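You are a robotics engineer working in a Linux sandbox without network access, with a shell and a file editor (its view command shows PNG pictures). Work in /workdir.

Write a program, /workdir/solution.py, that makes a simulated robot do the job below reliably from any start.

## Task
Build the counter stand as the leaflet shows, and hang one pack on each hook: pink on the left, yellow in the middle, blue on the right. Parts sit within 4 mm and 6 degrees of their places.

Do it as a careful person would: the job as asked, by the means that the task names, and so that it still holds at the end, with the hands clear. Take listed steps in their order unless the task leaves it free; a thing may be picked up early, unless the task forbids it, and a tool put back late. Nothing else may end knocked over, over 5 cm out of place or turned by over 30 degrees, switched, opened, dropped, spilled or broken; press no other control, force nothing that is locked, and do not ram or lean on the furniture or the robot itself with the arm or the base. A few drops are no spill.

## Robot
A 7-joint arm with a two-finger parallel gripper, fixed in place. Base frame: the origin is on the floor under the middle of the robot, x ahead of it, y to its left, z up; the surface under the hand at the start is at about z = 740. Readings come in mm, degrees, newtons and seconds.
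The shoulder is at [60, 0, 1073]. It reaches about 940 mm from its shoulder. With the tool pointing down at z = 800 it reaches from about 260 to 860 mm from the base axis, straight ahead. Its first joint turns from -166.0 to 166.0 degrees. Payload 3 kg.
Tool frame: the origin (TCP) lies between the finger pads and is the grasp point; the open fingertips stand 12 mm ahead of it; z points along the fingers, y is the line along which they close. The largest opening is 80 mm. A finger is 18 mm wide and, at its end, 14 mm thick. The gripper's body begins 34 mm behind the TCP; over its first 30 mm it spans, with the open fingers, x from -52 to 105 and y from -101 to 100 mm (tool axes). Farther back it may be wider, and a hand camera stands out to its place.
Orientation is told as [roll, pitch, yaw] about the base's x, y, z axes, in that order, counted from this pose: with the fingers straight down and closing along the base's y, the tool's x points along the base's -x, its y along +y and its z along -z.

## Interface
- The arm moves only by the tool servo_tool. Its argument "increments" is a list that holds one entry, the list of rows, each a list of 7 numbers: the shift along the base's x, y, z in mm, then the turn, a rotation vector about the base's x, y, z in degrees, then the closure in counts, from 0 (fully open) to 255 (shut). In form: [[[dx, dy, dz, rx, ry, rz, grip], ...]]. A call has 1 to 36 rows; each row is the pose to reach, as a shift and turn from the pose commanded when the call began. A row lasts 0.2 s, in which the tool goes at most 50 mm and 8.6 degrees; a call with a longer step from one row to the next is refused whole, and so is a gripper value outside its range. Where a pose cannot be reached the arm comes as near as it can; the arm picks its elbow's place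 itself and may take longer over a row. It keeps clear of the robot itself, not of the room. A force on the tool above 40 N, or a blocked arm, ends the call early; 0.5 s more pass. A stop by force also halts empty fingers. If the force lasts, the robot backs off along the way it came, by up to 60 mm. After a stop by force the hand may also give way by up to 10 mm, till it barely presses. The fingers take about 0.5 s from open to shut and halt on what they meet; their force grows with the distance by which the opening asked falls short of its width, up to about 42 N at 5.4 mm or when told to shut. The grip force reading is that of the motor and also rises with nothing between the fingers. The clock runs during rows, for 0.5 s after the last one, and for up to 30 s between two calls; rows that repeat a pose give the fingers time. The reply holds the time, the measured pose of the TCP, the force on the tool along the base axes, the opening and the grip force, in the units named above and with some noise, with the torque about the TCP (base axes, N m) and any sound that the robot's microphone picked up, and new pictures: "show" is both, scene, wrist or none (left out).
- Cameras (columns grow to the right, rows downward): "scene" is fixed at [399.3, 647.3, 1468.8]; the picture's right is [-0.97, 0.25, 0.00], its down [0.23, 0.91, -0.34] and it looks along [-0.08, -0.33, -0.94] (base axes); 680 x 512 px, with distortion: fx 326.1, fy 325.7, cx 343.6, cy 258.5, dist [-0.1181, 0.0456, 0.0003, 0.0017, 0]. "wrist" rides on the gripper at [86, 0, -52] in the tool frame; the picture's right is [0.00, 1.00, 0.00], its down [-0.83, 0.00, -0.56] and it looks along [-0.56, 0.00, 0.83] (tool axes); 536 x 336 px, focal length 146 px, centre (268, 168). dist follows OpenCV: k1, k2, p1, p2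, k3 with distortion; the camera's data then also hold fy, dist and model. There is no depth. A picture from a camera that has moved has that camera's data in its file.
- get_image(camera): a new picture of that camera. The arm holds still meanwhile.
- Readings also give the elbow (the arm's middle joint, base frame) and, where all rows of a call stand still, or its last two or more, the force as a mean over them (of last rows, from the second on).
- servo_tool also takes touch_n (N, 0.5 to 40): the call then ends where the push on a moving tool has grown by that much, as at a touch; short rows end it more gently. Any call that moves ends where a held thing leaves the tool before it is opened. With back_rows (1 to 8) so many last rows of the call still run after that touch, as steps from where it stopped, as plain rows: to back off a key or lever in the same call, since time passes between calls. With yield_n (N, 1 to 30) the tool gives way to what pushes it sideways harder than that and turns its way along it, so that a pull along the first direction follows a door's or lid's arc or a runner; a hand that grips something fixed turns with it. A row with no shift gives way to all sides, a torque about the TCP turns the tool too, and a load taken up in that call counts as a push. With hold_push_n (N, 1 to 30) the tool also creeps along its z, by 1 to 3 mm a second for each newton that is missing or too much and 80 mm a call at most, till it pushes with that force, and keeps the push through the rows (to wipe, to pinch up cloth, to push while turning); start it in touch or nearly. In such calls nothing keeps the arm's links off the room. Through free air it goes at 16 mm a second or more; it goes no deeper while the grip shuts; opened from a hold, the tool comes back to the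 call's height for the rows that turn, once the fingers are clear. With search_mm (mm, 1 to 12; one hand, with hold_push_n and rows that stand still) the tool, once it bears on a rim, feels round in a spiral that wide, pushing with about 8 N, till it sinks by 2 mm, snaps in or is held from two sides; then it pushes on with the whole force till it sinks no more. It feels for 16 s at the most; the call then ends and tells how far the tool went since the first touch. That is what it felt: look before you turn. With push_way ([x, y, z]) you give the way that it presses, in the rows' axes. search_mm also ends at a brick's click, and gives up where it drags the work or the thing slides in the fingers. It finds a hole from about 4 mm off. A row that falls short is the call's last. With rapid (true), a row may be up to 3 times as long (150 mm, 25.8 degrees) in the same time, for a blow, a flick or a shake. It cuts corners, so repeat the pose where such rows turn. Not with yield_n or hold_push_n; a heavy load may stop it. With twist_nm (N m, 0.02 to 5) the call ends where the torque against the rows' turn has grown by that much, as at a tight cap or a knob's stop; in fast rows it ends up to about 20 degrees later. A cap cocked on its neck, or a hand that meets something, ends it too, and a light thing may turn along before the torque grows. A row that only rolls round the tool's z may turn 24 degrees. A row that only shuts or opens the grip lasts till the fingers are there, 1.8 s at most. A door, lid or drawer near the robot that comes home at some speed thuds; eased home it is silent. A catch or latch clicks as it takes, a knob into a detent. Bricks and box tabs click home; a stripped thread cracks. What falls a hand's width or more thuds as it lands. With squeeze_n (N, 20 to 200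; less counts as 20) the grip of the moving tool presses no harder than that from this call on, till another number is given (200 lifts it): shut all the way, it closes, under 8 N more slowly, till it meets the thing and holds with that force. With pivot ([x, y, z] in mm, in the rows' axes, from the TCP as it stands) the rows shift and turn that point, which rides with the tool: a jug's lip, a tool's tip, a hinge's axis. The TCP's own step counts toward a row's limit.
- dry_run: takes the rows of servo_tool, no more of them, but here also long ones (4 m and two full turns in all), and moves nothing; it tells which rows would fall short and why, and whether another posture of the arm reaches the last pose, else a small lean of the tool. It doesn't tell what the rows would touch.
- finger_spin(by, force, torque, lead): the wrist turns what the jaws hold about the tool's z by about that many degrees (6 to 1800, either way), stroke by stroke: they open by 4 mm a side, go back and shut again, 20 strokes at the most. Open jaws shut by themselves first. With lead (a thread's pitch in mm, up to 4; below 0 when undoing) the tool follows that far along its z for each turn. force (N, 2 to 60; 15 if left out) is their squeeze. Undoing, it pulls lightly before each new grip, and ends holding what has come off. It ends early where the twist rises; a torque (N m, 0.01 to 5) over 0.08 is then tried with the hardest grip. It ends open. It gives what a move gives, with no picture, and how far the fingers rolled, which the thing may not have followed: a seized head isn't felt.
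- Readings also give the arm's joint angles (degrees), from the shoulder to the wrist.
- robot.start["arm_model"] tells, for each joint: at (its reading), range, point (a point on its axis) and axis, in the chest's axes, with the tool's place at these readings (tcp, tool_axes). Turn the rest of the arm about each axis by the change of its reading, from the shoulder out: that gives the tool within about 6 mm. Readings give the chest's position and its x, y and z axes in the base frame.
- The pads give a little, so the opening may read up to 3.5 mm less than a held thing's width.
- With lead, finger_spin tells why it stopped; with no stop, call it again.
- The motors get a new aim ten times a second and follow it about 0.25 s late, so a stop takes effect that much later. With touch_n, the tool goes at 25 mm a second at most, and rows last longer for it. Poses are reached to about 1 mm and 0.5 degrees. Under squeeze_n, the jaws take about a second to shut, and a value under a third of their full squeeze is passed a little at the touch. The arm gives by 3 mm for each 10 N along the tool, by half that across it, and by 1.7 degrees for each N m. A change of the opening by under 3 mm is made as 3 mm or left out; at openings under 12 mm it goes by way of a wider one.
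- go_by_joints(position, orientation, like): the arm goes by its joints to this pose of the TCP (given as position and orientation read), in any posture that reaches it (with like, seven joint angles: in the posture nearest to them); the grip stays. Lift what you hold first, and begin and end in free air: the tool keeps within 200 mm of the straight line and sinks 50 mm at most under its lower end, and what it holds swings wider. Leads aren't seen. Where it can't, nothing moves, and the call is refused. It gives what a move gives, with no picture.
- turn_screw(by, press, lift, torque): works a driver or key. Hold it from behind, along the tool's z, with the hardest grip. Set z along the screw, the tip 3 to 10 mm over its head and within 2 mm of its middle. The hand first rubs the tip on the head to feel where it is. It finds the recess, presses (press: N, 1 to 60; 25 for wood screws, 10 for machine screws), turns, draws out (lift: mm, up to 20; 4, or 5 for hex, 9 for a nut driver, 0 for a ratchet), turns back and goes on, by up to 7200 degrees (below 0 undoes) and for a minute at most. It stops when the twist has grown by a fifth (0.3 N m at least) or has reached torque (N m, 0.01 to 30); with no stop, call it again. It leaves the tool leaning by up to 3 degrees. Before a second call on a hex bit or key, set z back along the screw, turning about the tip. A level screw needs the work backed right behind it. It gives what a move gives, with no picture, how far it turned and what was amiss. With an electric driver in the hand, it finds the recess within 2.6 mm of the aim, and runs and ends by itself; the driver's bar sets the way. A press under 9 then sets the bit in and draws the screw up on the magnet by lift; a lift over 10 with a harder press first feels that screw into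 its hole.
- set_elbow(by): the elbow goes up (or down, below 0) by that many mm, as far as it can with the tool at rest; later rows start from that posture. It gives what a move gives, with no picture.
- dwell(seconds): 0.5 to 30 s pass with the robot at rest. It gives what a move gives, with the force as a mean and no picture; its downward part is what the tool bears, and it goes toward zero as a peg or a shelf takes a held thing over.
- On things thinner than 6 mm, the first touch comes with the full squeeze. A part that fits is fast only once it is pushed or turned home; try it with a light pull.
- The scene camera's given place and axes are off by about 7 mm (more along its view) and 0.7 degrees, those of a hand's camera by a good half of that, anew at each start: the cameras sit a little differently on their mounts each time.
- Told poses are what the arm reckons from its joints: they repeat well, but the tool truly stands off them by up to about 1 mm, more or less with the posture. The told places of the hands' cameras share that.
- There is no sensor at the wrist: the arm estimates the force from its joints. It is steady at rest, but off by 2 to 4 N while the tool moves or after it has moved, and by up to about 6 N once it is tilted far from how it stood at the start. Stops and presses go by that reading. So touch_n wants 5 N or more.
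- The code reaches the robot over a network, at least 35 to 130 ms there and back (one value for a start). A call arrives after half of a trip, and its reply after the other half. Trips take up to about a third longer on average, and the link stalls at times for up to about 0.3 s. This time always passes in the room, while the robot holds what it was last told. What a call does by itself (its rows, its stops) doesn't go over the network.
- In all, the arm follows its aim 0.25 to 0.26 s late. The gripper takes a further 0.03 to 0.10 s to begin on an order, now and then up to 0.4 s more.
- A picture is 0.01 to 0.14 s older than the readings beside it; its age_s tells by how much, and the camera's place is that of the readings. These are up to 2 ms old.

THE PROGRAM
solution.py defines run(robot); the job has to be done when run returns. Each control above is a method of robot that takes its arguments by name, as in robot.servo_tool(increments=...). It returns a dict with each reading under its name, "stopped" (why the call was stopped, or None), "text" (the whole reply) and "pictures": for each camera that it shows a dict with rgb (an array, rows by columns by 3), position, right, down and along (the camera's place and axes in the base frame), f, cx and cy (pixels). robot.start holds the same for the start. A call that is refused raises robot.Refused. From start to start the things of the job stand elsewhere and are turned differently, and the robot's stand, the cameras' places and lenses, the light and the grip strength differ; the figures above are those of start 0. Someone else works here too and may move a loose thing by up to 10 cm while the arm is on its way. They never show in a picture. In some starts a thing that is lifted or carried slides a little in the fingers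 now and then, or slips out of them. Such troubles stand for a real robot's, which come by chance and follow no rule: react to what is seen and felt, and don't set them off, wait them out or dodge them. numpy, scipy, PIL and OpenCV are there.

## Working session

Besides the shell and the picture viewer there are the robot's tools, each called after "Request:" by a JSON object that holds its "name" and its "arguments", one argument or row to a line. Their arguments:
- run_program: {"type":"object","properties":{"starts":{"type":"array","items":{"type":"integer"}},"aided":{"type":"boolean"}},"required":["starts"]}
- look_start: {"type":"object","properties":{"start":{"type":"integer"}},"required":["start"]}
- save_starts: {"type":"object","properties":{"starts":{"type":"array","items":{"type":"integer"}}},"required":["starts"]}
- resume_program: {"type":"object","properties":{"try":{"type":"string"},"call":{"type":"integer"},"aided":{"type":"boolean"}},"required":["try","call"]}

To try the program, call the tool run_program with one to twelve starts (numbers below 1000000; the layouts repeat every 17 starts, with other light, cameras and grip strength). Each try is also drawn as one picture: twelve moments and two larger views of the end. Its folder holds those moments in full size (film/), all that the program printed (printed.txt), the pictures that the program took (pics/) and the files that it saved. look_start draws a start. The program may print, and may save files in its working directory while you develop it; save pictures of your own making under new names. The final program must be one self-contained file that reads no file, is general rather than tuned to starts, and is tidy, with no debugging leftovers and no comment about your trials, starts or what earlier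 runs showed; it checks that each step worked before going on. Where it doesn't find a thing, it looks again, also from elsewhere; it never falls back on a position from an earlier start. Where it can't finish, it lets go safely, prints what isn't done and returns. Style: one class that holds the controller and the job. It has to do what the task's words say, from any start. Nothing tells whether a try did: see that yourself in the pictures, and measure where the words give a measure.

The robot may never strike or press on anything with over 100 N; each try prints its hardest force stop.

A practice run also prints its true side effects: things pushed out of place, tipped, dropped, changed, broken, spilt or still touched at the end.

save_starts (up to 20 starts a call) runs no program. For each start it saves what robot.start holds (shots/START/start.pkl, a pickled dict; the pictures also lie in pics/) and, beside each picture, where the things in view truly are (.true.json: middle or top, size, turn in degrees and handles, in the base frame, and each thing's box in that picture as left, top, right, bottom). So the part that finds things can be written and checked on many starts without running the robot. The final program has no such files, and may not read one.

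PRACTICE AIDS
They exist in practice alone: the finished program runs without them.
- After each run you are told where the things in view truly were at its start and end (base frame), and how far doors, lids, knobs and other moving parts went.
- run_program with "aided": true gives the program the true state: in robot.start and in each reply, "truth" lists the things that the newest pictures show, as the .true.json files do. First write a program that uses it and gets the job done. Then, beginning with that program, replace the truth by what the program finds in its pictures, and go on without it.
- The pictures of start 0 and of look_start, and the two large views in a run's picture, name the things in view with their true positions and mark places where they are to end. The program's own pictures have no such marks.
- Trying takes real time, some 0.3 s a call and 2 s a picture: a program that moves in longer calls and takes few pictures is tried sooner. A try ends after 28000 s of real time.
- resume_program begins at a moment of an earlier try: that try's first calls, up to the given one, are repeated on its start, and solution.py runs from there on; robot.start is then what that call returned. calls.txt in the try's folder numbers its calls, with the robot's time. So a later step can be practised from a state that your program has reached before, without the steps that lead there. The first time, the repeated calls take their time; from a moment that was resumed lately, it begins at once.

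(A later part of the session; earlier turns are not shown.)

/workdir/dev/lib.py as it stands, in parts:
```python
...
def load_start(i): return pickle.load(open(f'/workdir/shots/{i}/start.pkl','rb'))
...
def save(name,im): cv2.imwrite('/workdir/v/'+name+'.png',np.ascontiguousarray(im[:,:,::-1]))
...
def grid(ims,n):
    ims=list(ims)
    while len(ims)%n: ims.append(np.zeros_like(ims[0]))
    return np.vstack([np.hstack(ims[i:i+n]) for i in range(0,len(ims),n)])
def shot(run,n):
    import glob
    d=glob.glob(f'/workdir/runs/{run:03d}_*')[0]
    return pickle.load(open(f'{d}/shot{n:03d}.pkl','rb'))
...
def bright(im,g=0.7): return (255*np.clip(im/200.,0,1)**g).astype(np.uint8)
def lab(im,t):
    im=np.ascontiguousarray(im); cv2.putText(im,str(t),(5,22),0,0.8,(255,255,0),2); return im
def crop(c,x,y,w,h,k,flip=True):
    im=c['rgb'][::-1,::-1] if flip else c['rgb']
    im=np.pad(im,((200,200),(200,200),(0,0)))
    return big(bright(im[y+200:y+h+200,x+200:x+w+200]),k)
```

```bash
cd /workdir; cat dev/ex_base.py dev/ex2.py
```

```text
import numpy as np, pickle
from scipy.spatial.transform import Rotation as Rot
R0=np.diag([-1.,1.,-1.])
def rpy(r,p,y): return Rot.from_euler('xyz',[r,p,y],degrees=True).as_matrix()@R0
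class Arm:
    def __init__(s,robot):
        s.r=robot; s.last=robot.start; s.p=np.array(robot.start['position'],float); s.R=rpy(*robot.start['orientation']); s.g=0; s.n=0
    def sync(s):
        s.p=np.array(s.last['position'],float); s.R=rpy(*s.last['orientation'])
    def move(s,p=None,R=None,g=None,step=45,hold=1,show=None,verbose=False,**kw):
        p=s.p if p is None else np.array(p,float); R=s.R if R is None else R
        if g is not None: s.g=g
        d=p-s.p; w=Rot.from_matrix(R@s.R.T).as_rotvec(degrees=True)
        n=int(max(1,np.ceil(np.linalg.norm(d)/step),np.ceil(np.linalg.norm(w)/8)))
        rows=[[*(d*k/n),*(w*k/n),s.g] for k in range(1,n+1)]
        rows+= [rows[-1]]*hold
        if show: kw['show']=show
        o=s.r.servo_tool(increments=[[[float(x) for x in r] for r in rows]],**kw)
        s.last=o; s.p=p; s.R=R
        err=np.array(o['position'])-p
        print('move',np.round(p,1),'err',np.round(err,1),o['orientation'],'F',o['ft_force'],'open',o['opening'],o['stopped'],o['joint angles'])
        if verbose: print(o['text'])
        if o['stopped'] or np.linalg.norm(err)>3: s.sync()
        return o
    def cam(s,C,pitch=0,yaw=0,**kw):
        R=rpy(0,pitch,yaw)
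        return s.shot(np.array(C,float)-R@np.array([86.,0,-52]),R,**kw)
    def shot(s,p=None,R=None,name=None,show='wrist',**kw):
        o=s.move(p,R,show=show,hold=2,**kw)
        s.n+=1
        pickle.dump({k:o[k] for k in o},open(f'shot{s.n:03d}.pkl','wb'))
        return o
import numpy as np, pickle, time
from scipy.spatial.transform import Rotation as Rot
R0=np.diag([-1.,1.,-1.])
def rpy(r,p,y): return Rot.from_euler('xyz',[r,p,y],degrees=True).as_matrix()@R0
O=np.array([590.,-150.,0.])
class Arm:
    def __init__(s,robot):
        s.r=robot; s.last=robot.start; s.sync(); s.g=0; s.n=0; s.dirty=False
    def sync(s):
        s.p=np.array(s.last['position'],float)-O; s.R=rpy(*s.last['orientation'])
    def path(s,wps,g=None,step=40,hold=1,show=None,tag='',**kw):
        if g is not None: s.g=int(round(255*(1-g/80)))
        rows=[]; p0,Ra=s.p,s.R
        for w in wps:
            p=np.array(w[:3],float); R=w[3] if len(w)>3 else Ra
            d=p-p0; rv=Rot.from_matrix(R@Ra.T).as_rotvec()
            n=int(max(1,np.ceil(np.linalg.norm(d)/step),np.ceil(np.degrees(np.linalg.norm(rv))/8)))
            for k in range(1,n+1): rows.append((p0+d*k/n,Rot.from_rotvec(rv*k/n).as_matrix()@Ra))
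            p0,Ra=p,R
        if not rows: rows=[(s.p,s.R)]
        rows+=[rows[-1]]*hold
        while rows:
            part,rows=rows[:20],rows[20:]
            k2=dict(kw)
            if show and not rows: k2['show']=show
            o=s.r.servo_tool(increments=[[[*map(float,p-s.p),*map(float,Rot.from_matrix(R@s.R.T).as_rotvec(degrees=True)),s.g] for p,R in part]],**k2)
            s.last=o; s.p,s.R=part[-1]
            err=np.array(o['position'])-O-s.p; er=Rot.from_matrix(rpy(*o['orientation'])@s.R.T).as_rotvec(degrees=True)
            extra=[l for l in o['text'].split('\n') if l.split(':')[0] not in ('clock','position','orientation','ft_force','ft_torque','opening','finger_force','joint angles','elbow','chest position','chest axes') and not l.startswith('joints allow')]
            print(f"{o['clock']:6.1f} {tag:10s}",np.round(s.p,1),'err',np.round(err,1),np.round(er,1),'F',o['ft_force'],'op',o['opening'],o['finger_force'],[x[:200] for x in extra])
            if o['stopped']: s.sync(); s.dirty=True; break
            if s.dirty and np.linalg.norm(o['ft_force'])<5 and tag in('up','away'): s.sync(); s.dirty=False
        if show and o.get('pictures'):
            s.n+=1; pickle.dump(dict(o,tag=tag),open(f'shot{s.n:03d}.pkl','wb'))
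            P=np.array(o['position']); R=rpy(*o['orientation'])
            T=sorted(o.get('truth',[]),key=lambda t:np.linalg.norm((np.array(t['centre'])-P)*[1,1,.3]))[:1]
            for t in T: print('      shot',s.n,t['name'],'T',np.array(t['centre'])-O,'rel',np.round(np.array(t['centre'])-P,1),t['yaw'],t['tilt'])
        return o
    def grip(s,g,tag='grip'): return s.path([],g=g,hold=2,tag=tag)
def job(a,name,pick,R1,opening,hi,via,put,R2,down,rel,lift=30,depart=40):
    print('==',name)
    x,y,z=pick
    a.path([(*a.p[:2],max(a.p[2],hi)),(x,y,max(a.p[2],hi),R1),(x,y,z+60)],g=opening,show='wrist',tag='over')
    a.path([(x,y,z)],step=20,tag='down',touch_n=10)
    a.grip(0)
    o=a.path([(x,y,z+lift)],step=15,show='wrist',tag='lift')
    if o['stopped']: raise StopIteration
    o=a.path([(x,y,hi),(via[0][0],via[0][1],hi,R2)]+[v for v in via],tag='carry',show='both',step=30)
    if o['stopped']: raise StopIteration
    for p in put: o=a.path([p],step=4,touch_n=8,tag='put',hold=2)
    a.path([],tag='seated',show='wrist')
    a.grip(rel,'release')
    a.path([tuple(a.p-a.R[:,2]*depart)],step=15,tag='up',show='wrist')
def run(robot):
    a=Arm(robot); t0=time.time()
    try: work(a)
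    except StopIteration:
        print('DROP'); a.path([],hold=10,show='both',tag='dropped')
    print('real',time.time()-t0)
def work(a):
    Ru=rpy(0,-25,0)
    for k,(y0,y1) in enumerate(((-250,140),(-330,-140))):
        job(a,'upright',(66,y0,1014),Ru,45,1100,[(0,y1,1060)],[(0,y1,1016)],Ru,0,45,lift=45)
    job(a,'strip',(498.1-590,335.1,771),rpy(0,0,-7.45),25,1130,[(-99,0,900),(-99,0,793)],[(-99,0,773)],rpy(0,0,-90),0,16)
    Rl=rpy(0,0,-90); packs={'pink':[(-188,-320),(-130,-400)],'yellow':[(-188,-400),(-130,-240)],'blue':[(-188,-240),(-130,-320)]}
    for row,zb in enumerate((843,965)):
        job(a,'bar',(-74,235+50*row,762),rpy(0,0,0),25,1100,[(-45,0,zb+14+40),(-16,0,zb+14+22)],[(-12.3,0,zb+14+22),(-12.3,0,zb+12)],Rl,0,20)
        for j,y in enumerate((85,-85,0)):
            s=1 if y>=0 else -1
            R=rpy(0,-12 if y else 0,90*s); off=-2*s
            job(a,'hook',(-10,-225-40*(3*row+j)+off,793),R,32,1080,[(-12.3,y+off,zb+15.5+14+30)],[(-12.3,y+off,zb+15.5+12)],R,0,26)
        R=rpy(0,0,90)
        for col,y in (('pink',85),('yellow',0),('blue',-85)):
            px,py=packs[col][row]; zs=zb+15.5; zt=zs-15.7-78.2+90
            job(a,col,(px,py+21,838),R,20,1080,[(-85,y+21,zt+60),(-85,y+21,zt)],[(-46.3,y+21,zt),(-46.3,y+21,zt-5)],R,0,12)
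    job(a,'header',(-74,384,802),rpy(0,0,0),25,1150,[(0,0,1016-8+54+36)],[(0,0,1016-8+52)],Rl,0,20)
    a.path([(-200,0,1200)],g=80); a.path([(-220,0,1000,rpy(0,-30,0))],show='both')
```

View /workdir/start0/pics/000_scene.png

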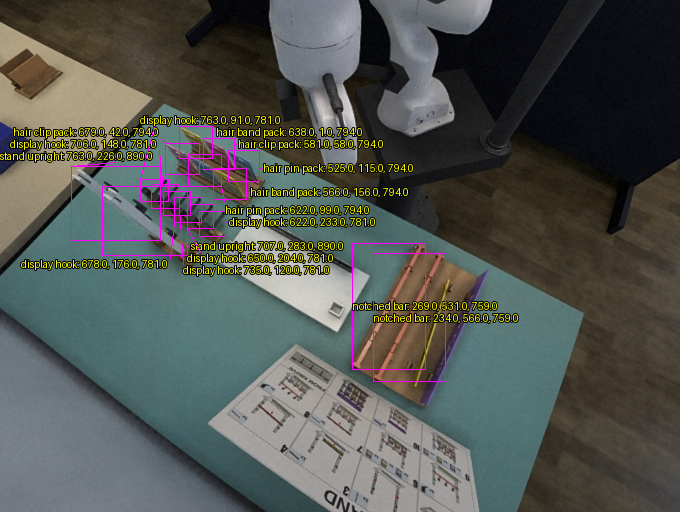

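```bash
cd /workdir/dev; python -c "
from lib import *
ims=[]
for i in range(17):
    s=load_start(i); 
    ims.append(lab(bright(s['pictures']['scene']['rgb']).copy(),i))
save('a',grid(ims[:9],3)); save('b',grid(ims[9:],3))
s=load_start(0); print(s.keys()); print(s['arm_model'])
"; ls ../runs/007_start4; cat ../runs/007_start4/calls.txt | head -20
```

```text
dict_keys(['stopped', 'text', 'clock', 'position', 'orientation', 'ft_force', 'ft_torque', 'opening', 'finger_force', 'joint angles', 'elbow', 'chest position', 'chest axes', 'pictures', 'arm_model'])
{'at': [48.19, -19.87, 0.58, 133.03, 0.14, 66.87, 48.68], 'range': [[-164.0, 164.0], [-99.0, 99.0], [-164.0, 164.0], [6.0, 174.0], [-164.0, 164.0], [-33.0, 179.0], [-209.0, 119.0]], 'point': [[60.0, 0.0, 0.0], [60.0, 0.0, 0.0], [-11.6, -80.0, 297.2], [39.5, -21.7, 325.2], [294.0, 267.9, 250.0], [294.0, 267.9, 250.0], [352.1, 333.9, 142.9]], 'axis': [[0.0, 0.0, 1.0], [-0.7453, 0.6667, 0.0], [-0.2266, -0.2533, 0.9405], [-0.7516, 0.6596, -0.0034], [0.6074, 0.6901, -0.3934], [-0.751, 0.6603, -0.0011], [0.0004, -0.0013, -1.0]], 'slides': [False, False, False, False, False, False, False], 'tcp': [352.2, 333.7, 42.9], 'tool_axes': [[-1.0, 0.0001, -0.0004], [0.0001, 1.0, -0.0013], [0.0004, -0.0013, -1.0]]}
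calls.txt
film
film.png
pics
printed.txt
shot001.pkl
shot002.pkl
shot003.pkl
shot004.pkl
shot005.pkl
shot006.pkl
shot007.pkl
shot008.pkl
shot009.pkl
shot010.pkl
shot011.pkl
shot012.pkl
shot013.pkl
shot014.pkl
shot015.pkl
shot016.pkl
shot017.pkl
shot018.pkl
shot019.pkl
shot020.pkl
shot021.pkl
shot022.pkl
shot023.pkl
solution.py
1 2.8 s servo_tool
2 6.0 s servo_tool
3 7.3 s servo_tool
4 8.7 s servo_tool
5 13.1 s servo_tool
6 16.1 s servo_tool
7 17.1 s servo_tool
8 18.5 s servo_tool
9 19.9 s servo_tool
10 23.7 s servo_tool
11 26.9 s servo_tool
12 28.2 s servo_tool
13 29.6 s servo_tool
14 32.6 s servo_tool
15 35.7 s servo_tool
16 36.7 s servo_tool
17 38.1 s servo_tool
18 39.5 s servo_tool
19 44.1 s servo_tool
20 45.5 s servo_tool
```

View /workdir/v/a.png

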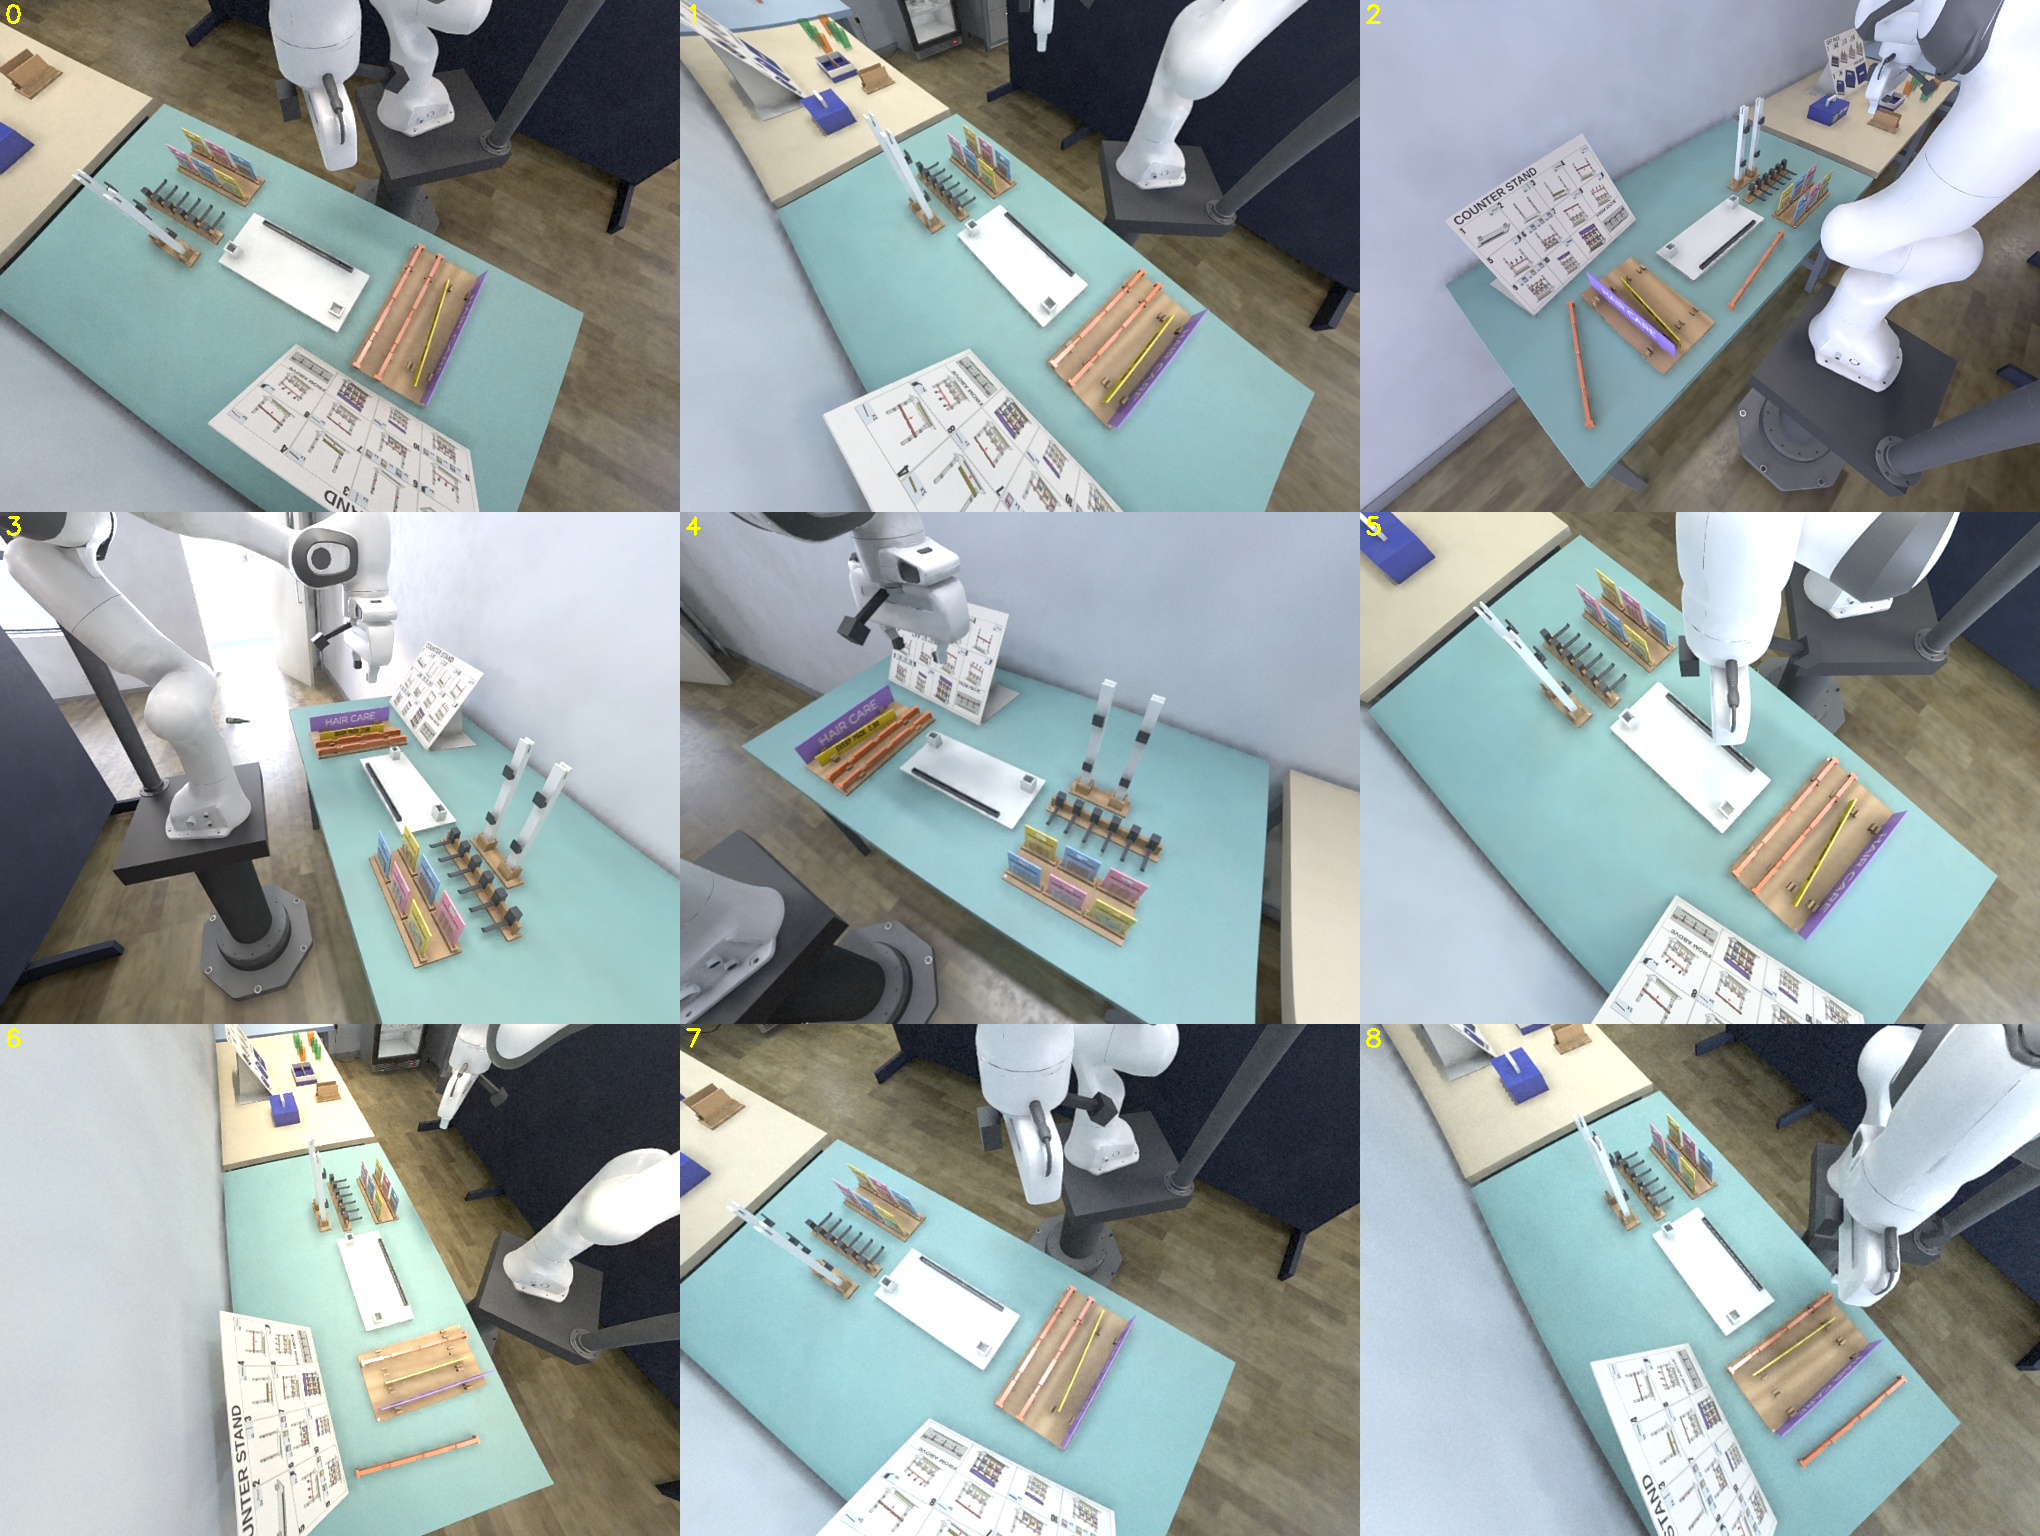

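View /workdir/v/b.png

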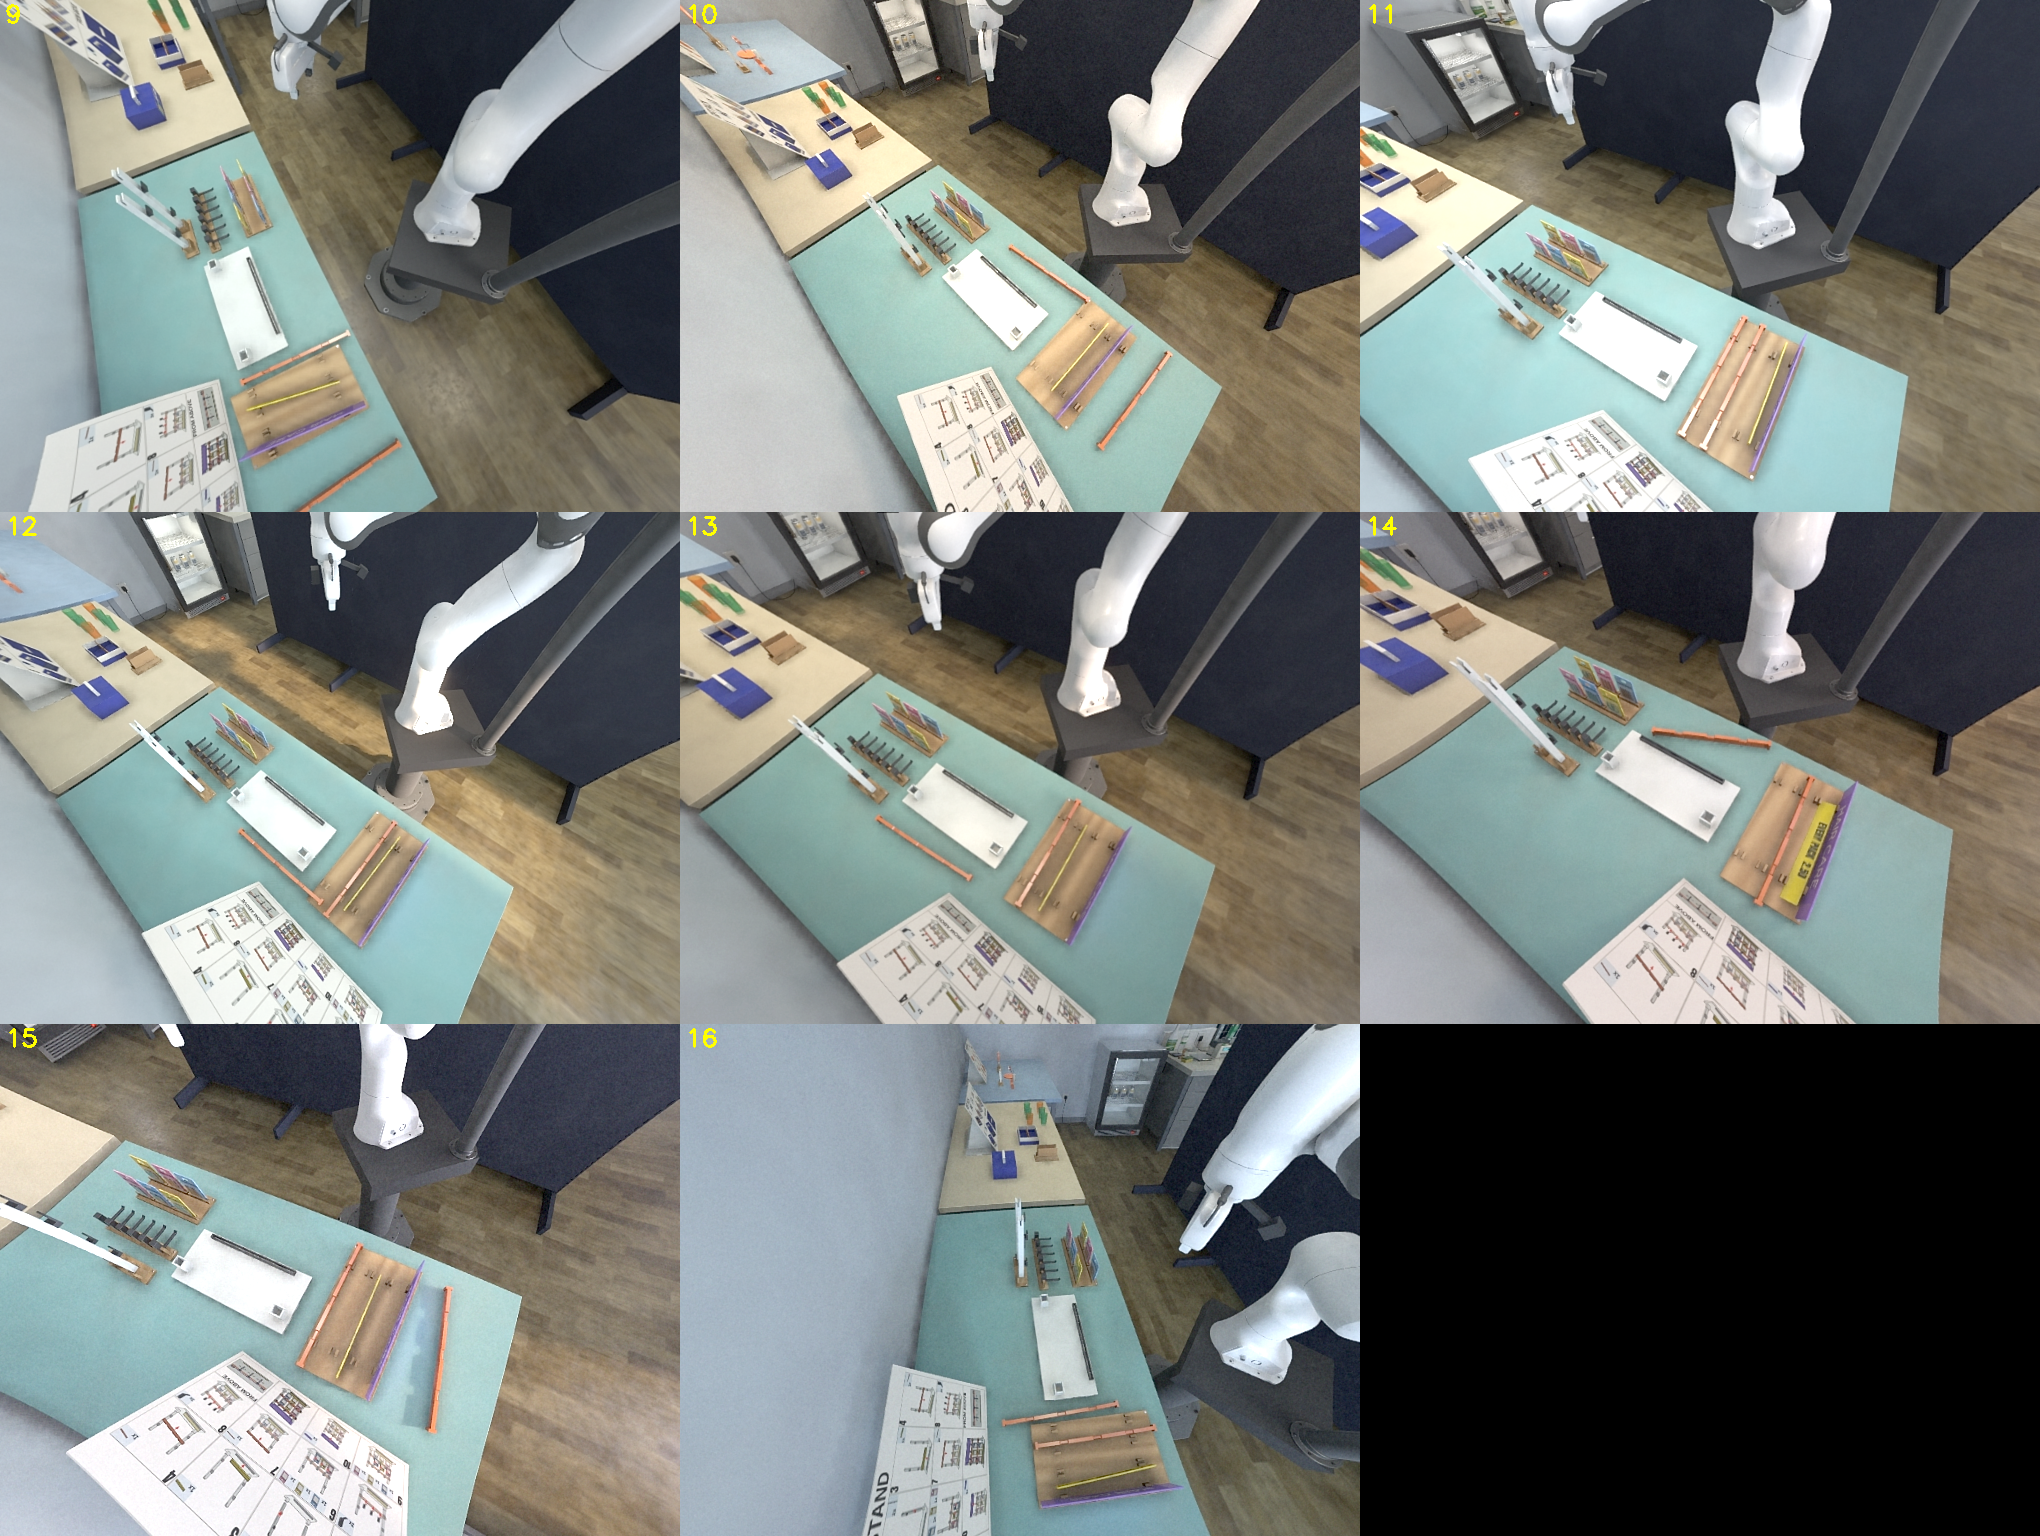

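```bash
cd /workdir/dev; python -c "
from lib import *
ims=[]
for n in (2,3,4,5,12,13,14,15,17,18,19,20):
    s=shot(7,n); ims.append(lab(bright(s['pictures']['wrist']['rgb'][::-1,::-1]).copy(),str(n)+s['tag']))
save('a',grid(ims,3))
import json,glob
from scipy.spatial.transform import Rotation as Rot
for i in range(17):
    T=json.load(open(glob.glob(f'/workdir/shots/{i}/pics/*scene.true.json')[0]))
    T=T if isinstance(T,list) else T.get('things',T)
    s=load_start(i)
    up=[t for t in T if 'upright' in t['name']]; hk=[t for t in T if 'hook' in t['name']]
    if i==0: print(up[0])
    k='centre' if 'centre' in up[0] else 'middle'
    yaw=0 if i in (2,3,4) else 45; R=Rot.from_euler('z',yaw,degrees=True).as_matrix()
    u=max([np.array(t[k]) for t in up],key=lambda c:(c@R)[1]); O=u-R@[60,-250,u[2]]
    f=lambda p:np.round((np.array(p)-O)@R).astype(int)
    print(i,np.round(O),'sh',f([60,0,1073]),'cam',f(s['pictures']['scene']['position']),'tcp',f(s['position']),s['orientation'],s['joint angles'])
"
```

```text
{'name': 'stand upright', 'centre': [707.0, 283.0, 890.0], 'size': [20.0, 29.0, 285.0], 'yaw': -45.0, 'tilt': 0, 'foot_top_z': [748.0, 1033.0], 'box': [102, 186, 187, 255]}
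0 [488. 417.   0.] sh [-598    7 1073] cam [ 100  225 1469] tcp [-155   37 1116] [-0.1, 0.0, 0.0] [48.2, -19.9, 0.6, 133.0, 0.1, 66.9, 48.7]
1 [453. 381.   0.] sh [-547    8 1073] cam [ 150  224 1309] tcp [-362 -278 1068] [0.1, 0.0, 0.0] [-10.6, -37.7, -1.4, 154.3, -0.9, 63.4, -11.3]
2 [540. -50.   0.] sh [-480   50 1073] cam [-486  546 1470] tcp [-267 -378 1112] [0.0, 0.0, -0.1] [-61.6, -13.6, -1.9, 127.6, -0.5, 66.0, -63.1]
3 [590. -50.   0.] sh [-530   50 1073] cam [-368 -594 1312] tcp [-151   15 1096] [0.0, 0.0, 0.0] [-3.7, -30.9, -1.3, 145.3, -0.8, 65.6, -4.5]
4 [ 590. -150.    0.] sh [-530  150 1073] cam [-365 -347 1310] tcp [ -67   29 1081] [0.0, 0.0, 0.0] [8.4, -13.1, -21.9, 130.6, -5.5, 61.7, -10.3]
5 [453. 452.   0.] sh [-598  -42 1073] cam [ 101  176 1469] tcp [ -82   37 1051] [0.0, 0.0, 0.1] [53.6, -3.1, 0.2, 125.4, 0.0, 57.8, 53.7]
6 [523. 310.   0.] sh [-547  108 1073] cam [ 152  324 1469] tcp [-298 -246 1092] [0.0, 0.0, 0.0] [-8.0, -20.8, -1.7, 137.5, -0.6, 63.3, -9.3]
7 [559. 417.   0.] sh [-648   58 1073] cam [  50  275 1469] tcp [-202  118 1142] [0.0, 0.1, 0.0] [52.5, -19.4, 0.2, 128.7, 0.1, 70.8, 52.7]
8 [453. 381.   0.] sh [-547    8 1073] cam [ 151  225 1469] tcp [-112  188 1092] [0.0, 0.0, 0.0] [66.9, -14.1, 0.5, 131.1, 0.1, 63.0, 67.4]
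9 [559. 487.   0.] sh [-697    8 1073] cam [-232  246 1469] tcp [-427 -367 1059] [0.0, 0.0, 0.0] [-2.6, -13.9, -6.3, 135.8, -1.8, 58.0, -7.8]
10 [523. 381.   0.] sh [-597   58 1073] cam [ 100  274 1470] tcp [-450 -403 1143] [0.0, 0.0, 0.0] [18.3, -18.4, -40.8, 122.6, -12.5, 72.0, -17.1]
11 [523. 311.   0.] sh [-547  107 1073] cam [ 148  324 1470] tcp [-358 -344 1126] [-0.1, 0.1, 0.0] [9.2, -13.9, -28.9, 123.8, -7.3, 68.6, -16.4]
12 [594. 381.   0.] sh [-647  108 1073] cam [  50  324 1470] tcp [-565 -223 1112] [0.0, -0.1, 0.1] [-25.1, -39.6, -5.0, 148.9, -3.3, 70.5, -28.0]
13 [523. 381.   0.] sh [-597   58 1073] cam [ 100  275 1469] tcp [-365 -301 1049] [-0.1, 0.0, 0.1] [-10.0, -19.4, -2.0, 142.8, -0.9, 56.6, -11.5]
14 [453. 381.   0.] sh [-547    8 1073] cam [ 149  225 1309] tcp [-366 -415 1120] [0.0, 0.0, 0.0] [-5.2, -17.6, -15.0, 129.8, -4.9, 67.4, -17.7]
15 [594. 381.   0.] sh [-647  108 1073] cam [  51  326 1309] tcp [-296 -133 1112] [0.0, 0.1, 0.1] [9.2, -22.9, 1.2, 136.4, 0.5, 66.6, 10.0]
16 [523. 381.   0.] sh [-597   58 1073] cam [ 103  271 1469] tcp [-257  -40 1156] [0.0, 0.0, 0.0] [25.2, -37.6, 2.9, 141.2, 1.8, 76.4, 27.1]
```

View /workdir/v/a.png

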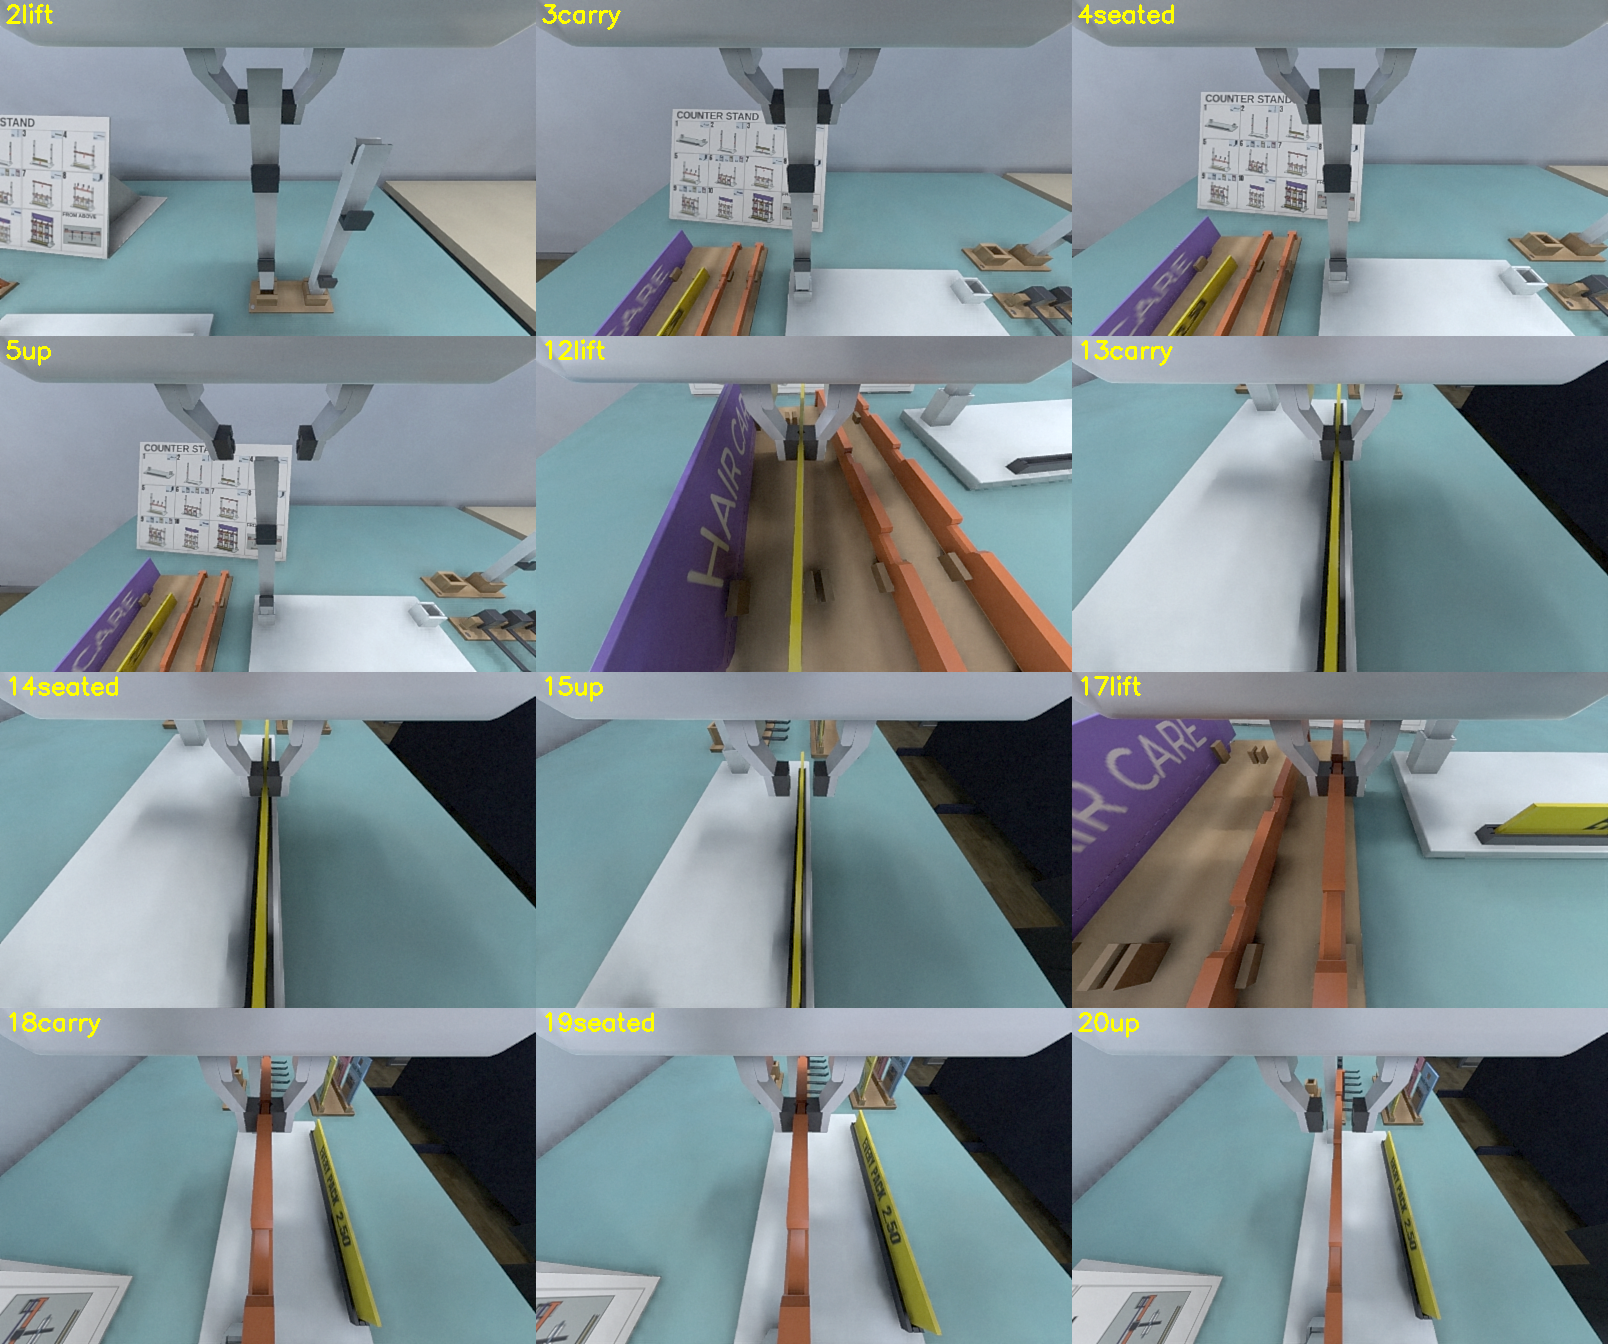

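```bash
cd /workdir/dev; python -c "
from fitlib import *
import glob
p,d=pickle.load(open('b3.pkl','rb')); print({k:round(float(v),2) for k,v in p.items()},d)
a=pickle.load(open('all.pkl','rb'))
for x in (a.values() if isinstance(a,dict) else a):
    print({k:round(float(v),2) for k,v in x.items()} if isinstance(x,dict) else x)
for i in range(17):
    s=load_start(i); w=s['pictures']['wrist']; T=json.load(open(glob.glob(f'/workdir/shots/{i}/pics/*scene.true.json')[0])); T=T if isinstance(T,list) else T.get('things',T)
    print(i,{k:w[k] for k in w if k not in('rgb','position','right','down','along')},w['rgb'].shape,[t['foot_top_z'] for t in T if 'upr' in t['name']][:1])
ims=[]
for r,n in ((5,1),(7,5),(7,1),(7,4),(7,20),(7,14)):
    s=shot(r,n); c=s['pictures']['wrist']; ims.append(lab(crop(c,168,30,200,110,4).copy(),s['opening']))
save('a',grid(ims,2))
print(shot(7,4)['text'])
"
```

```text
{'X': 590.72, 'Y': -150.09, 'yaw': -0.05, 'x0': -109.83, 'x1': 39.32, 'W': 164.46, 'zb': 742.3, 'zt': 752.75, 'sy': 139.94, 'a': 12.26, 'b': 14.2, 'st': 787.26, 'ai': 8.16, 'bi': 10.11, 'ch': 2.33, 'cw': 1.44, 'cx': -99.05, 'co': 5.79, 'ci': 1.94, 'ct': 764.25, 'ccw': 1.02, 'cch': 1.71, 'cl': 124.71, 'cli': 121.82, 'cet': 764.12} [-2.44  1.12 -5.43  0.54  0.17 -0.19]
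{'X': 655.62, 'Y': -400.09, 'X2': 655.67, 'Y2': -480.02, 'a': 8.1, 'b': 9.92, 't': 1032.16, 'sz': 1012.35, 'si': 1.98, 'cw': 2.98, 'ch': 4.25, 'z1': 839.53, 'z2': 961.5, 'g': 8.42, 'w': 3.93, 'f': 7.06, 'h': 16.46, 'lw': 1.62, 'lh': 2.77, 'hx': 14.93, 'hy': 16.57, 'hz': 776.74, 'px0': 632.96, 'px1': 676.5, 'py0': -509.5, 'py1': -369.95}
{'X': 515.99, 'Y': 85.22, 'X2': 516.03, 'Y2': 135.09, 'Z': 748.22, 't': 4.09, 'L': 156.99, 'h': 20.6, 'nw': 9.55, 'ns': 85.03, 'zn': 15.56, 'nc': 1.87, 'e': 6.35, 'ew': 7.81, 'zc': 13.36, 'tc': 2.64, 'zk': 17.59}
{'X': 580.32, 'Y': -374.94, 'Z': 780.33, 'ry': -2.05, 'w': 8.71, 'g': 4.03, 'f': 3.87, 'bk': 3.23, 'top': 18.68, 'zf': -17.64, 'zb': -10.73, 'r': 4.15, 'xa': -54.13, 'za': -14.28, 'ta': 2.82, 'xt': -60.83, 'zt': -11.57, 'tt': 0.74, 'tx': -0.02, 'rw': 3.89, 'ry0': -594.96, 'ry1': -355.18, 'rz': 778.89, 'px0': 564.24, 'px1': 596.75, 'py0': -598.95, 'py1': -350.11}
{'t': 1.12, 'w': 31.87, 'h': 90.89, 'hw': 9.97, 'h0': 72.07, 'h1': 84.32, 'ri': 2.44, 'ro': 6.3, 'rz': 760.5, 'x0': -0.5, 'x1': -0.32, 'x2': -0.34, 'x3': -1.5, 'x4': -0.75, 'y0': -0.08, 'y1': 0.17, 'y2': 0.27, 'y3': -0.03, 'y4': -0.0, 'r0': -0.06, 'r1': -0.12, 'r2': -0.12, 'r3': 0.66, 'r4': 0.15}
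{'sl': 119.59, 'st': 1.79, 'sh': 34.74, 'sx': 498.12, 'sy': 185.14, 'sa': -7.45, 'sr': -0.35, 'hl': 154.39, 'ht': 0.0, 'hh': 66.04, 'hx': 515.88, 'hy': 232.54, 'ha': -0.14, 'hr': -1.41}
0 {'f': 146.5, 'cx': 268.0, 'cy': 168.0, 'age_s': 0.03} (336, 536, 3) [[748.0, 1033.0]]
1 {'f': 146.5, 'cx': 268.0, 'cy': 168.0, 'age_s': 0.106} (336, 536, 3) [[748.0, 1033.0]]
2 {'f': 146.5, 'cx': 268.0, 'cy': 168.0, 'age_s': 0.041} (336, 536, 3) [[748.0, 1033.0]]
3 {'f': 146.5, 'cx': 268.0, 'cy': 168.0, 'age_s': 0.119} (336, 536, 3) [[748.0, 1033.0]]
4 {'f': 146.5, 'cx': 268.0, 'cy': 168.0, 'age_s': 0.114} (336, 536, 3) [[748.0, 1033.0]]
5 {'f': 146.5, 'cx': 268.0, 'cy': 168.0, 'age_s': 0.11} (336, 536, 3) [[748.0, 1033.0]]
6 {'f': 146.5, 'cx': 268.0, 'cy': 168.0, 'age_s': 0.034} (336, 536, 3) [[748.0, 1033.0]]
7 {'f': 146.5, 'cx': 268.0, 'cy': 168.0, 'age_s': 0.022} (336, 536, 3) [[748.0, 1033.0]]
8 {'f': 146.5, 'cx': 268.0, 'cy': 168.0, 'age_s': 0.037} (336, 536, 3) [[748.0, 1033.0]]
9 {'f': 146.5, 'cx': 268.0, 'cy': 168.0, 'age_s': 0.036} (336, 536, 3) [[748.0, 1033.0]]
10 {'f': 146.5, 'cx': 268.0, 'cy': 168.0, 'age_s': 0.015} (336, 536, 3) [[748.0, 1033.0]]
11 {'f': 146.5, 'cx': 268.0, 'cy': 168.0, 'age_s': 0.033} (336, 536, 3) [[748.0, 1033.0]]
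12 {'f': 146.5, 'cx': 268.0, 'cy': 168.0, 'age_s': 0.028} (336, 536, 3) [[748.0, 1033.0]]
13 {'f': 146.5, 'cx': 268.0, 'cy': 168.0, 'age_s': 0.113} (336, 536, 3) [[748.0, 1033.0]]
14 {'f': 146.5, 'cx': 268.0, 'cy': 168.0, 'age_s': 0.098} (336, 536, 3) [[748.0, 1033.0]]
15 {'f': 146.5, 'cx': 268.0, 'cy': 168.0, 'age_s': 0.024} (336, 536, 3) [[748.0, 1033.0]]
16 {'f': 146.5, 'cx': 268.0, 'cy': 168.0, 'age_s': 0.041} (336, 536, 3) [[748.0, 1033.0]]
clock: 17.1
position: [590.3, -9.3, 1020.0]
orientation: [-0.1, -25.2, 0.2]
ft_force: [-1.8, 0.7, -0.7]
mean force: [-1.81, 0.69, -0.67]
ft_torque: [-0.25, -0.36, -0.03]
opening: 19.8
finger_force: 28.8
joint angles: [9.8, -7.4, -11.2, 144.6, -2.6, 17.4, 0.5]
elbow: [102.0, -9.0, 1396.9]
joints allow a turn about the tool's z of: [120.0, -250.0]
chest position: [-0.0, -0.0, 1073.0]
chest axes: [[1.0, 0.0, 0.0], [0.0, 1.0, 0.0], [0.0, 0.0, 1.0]]
```

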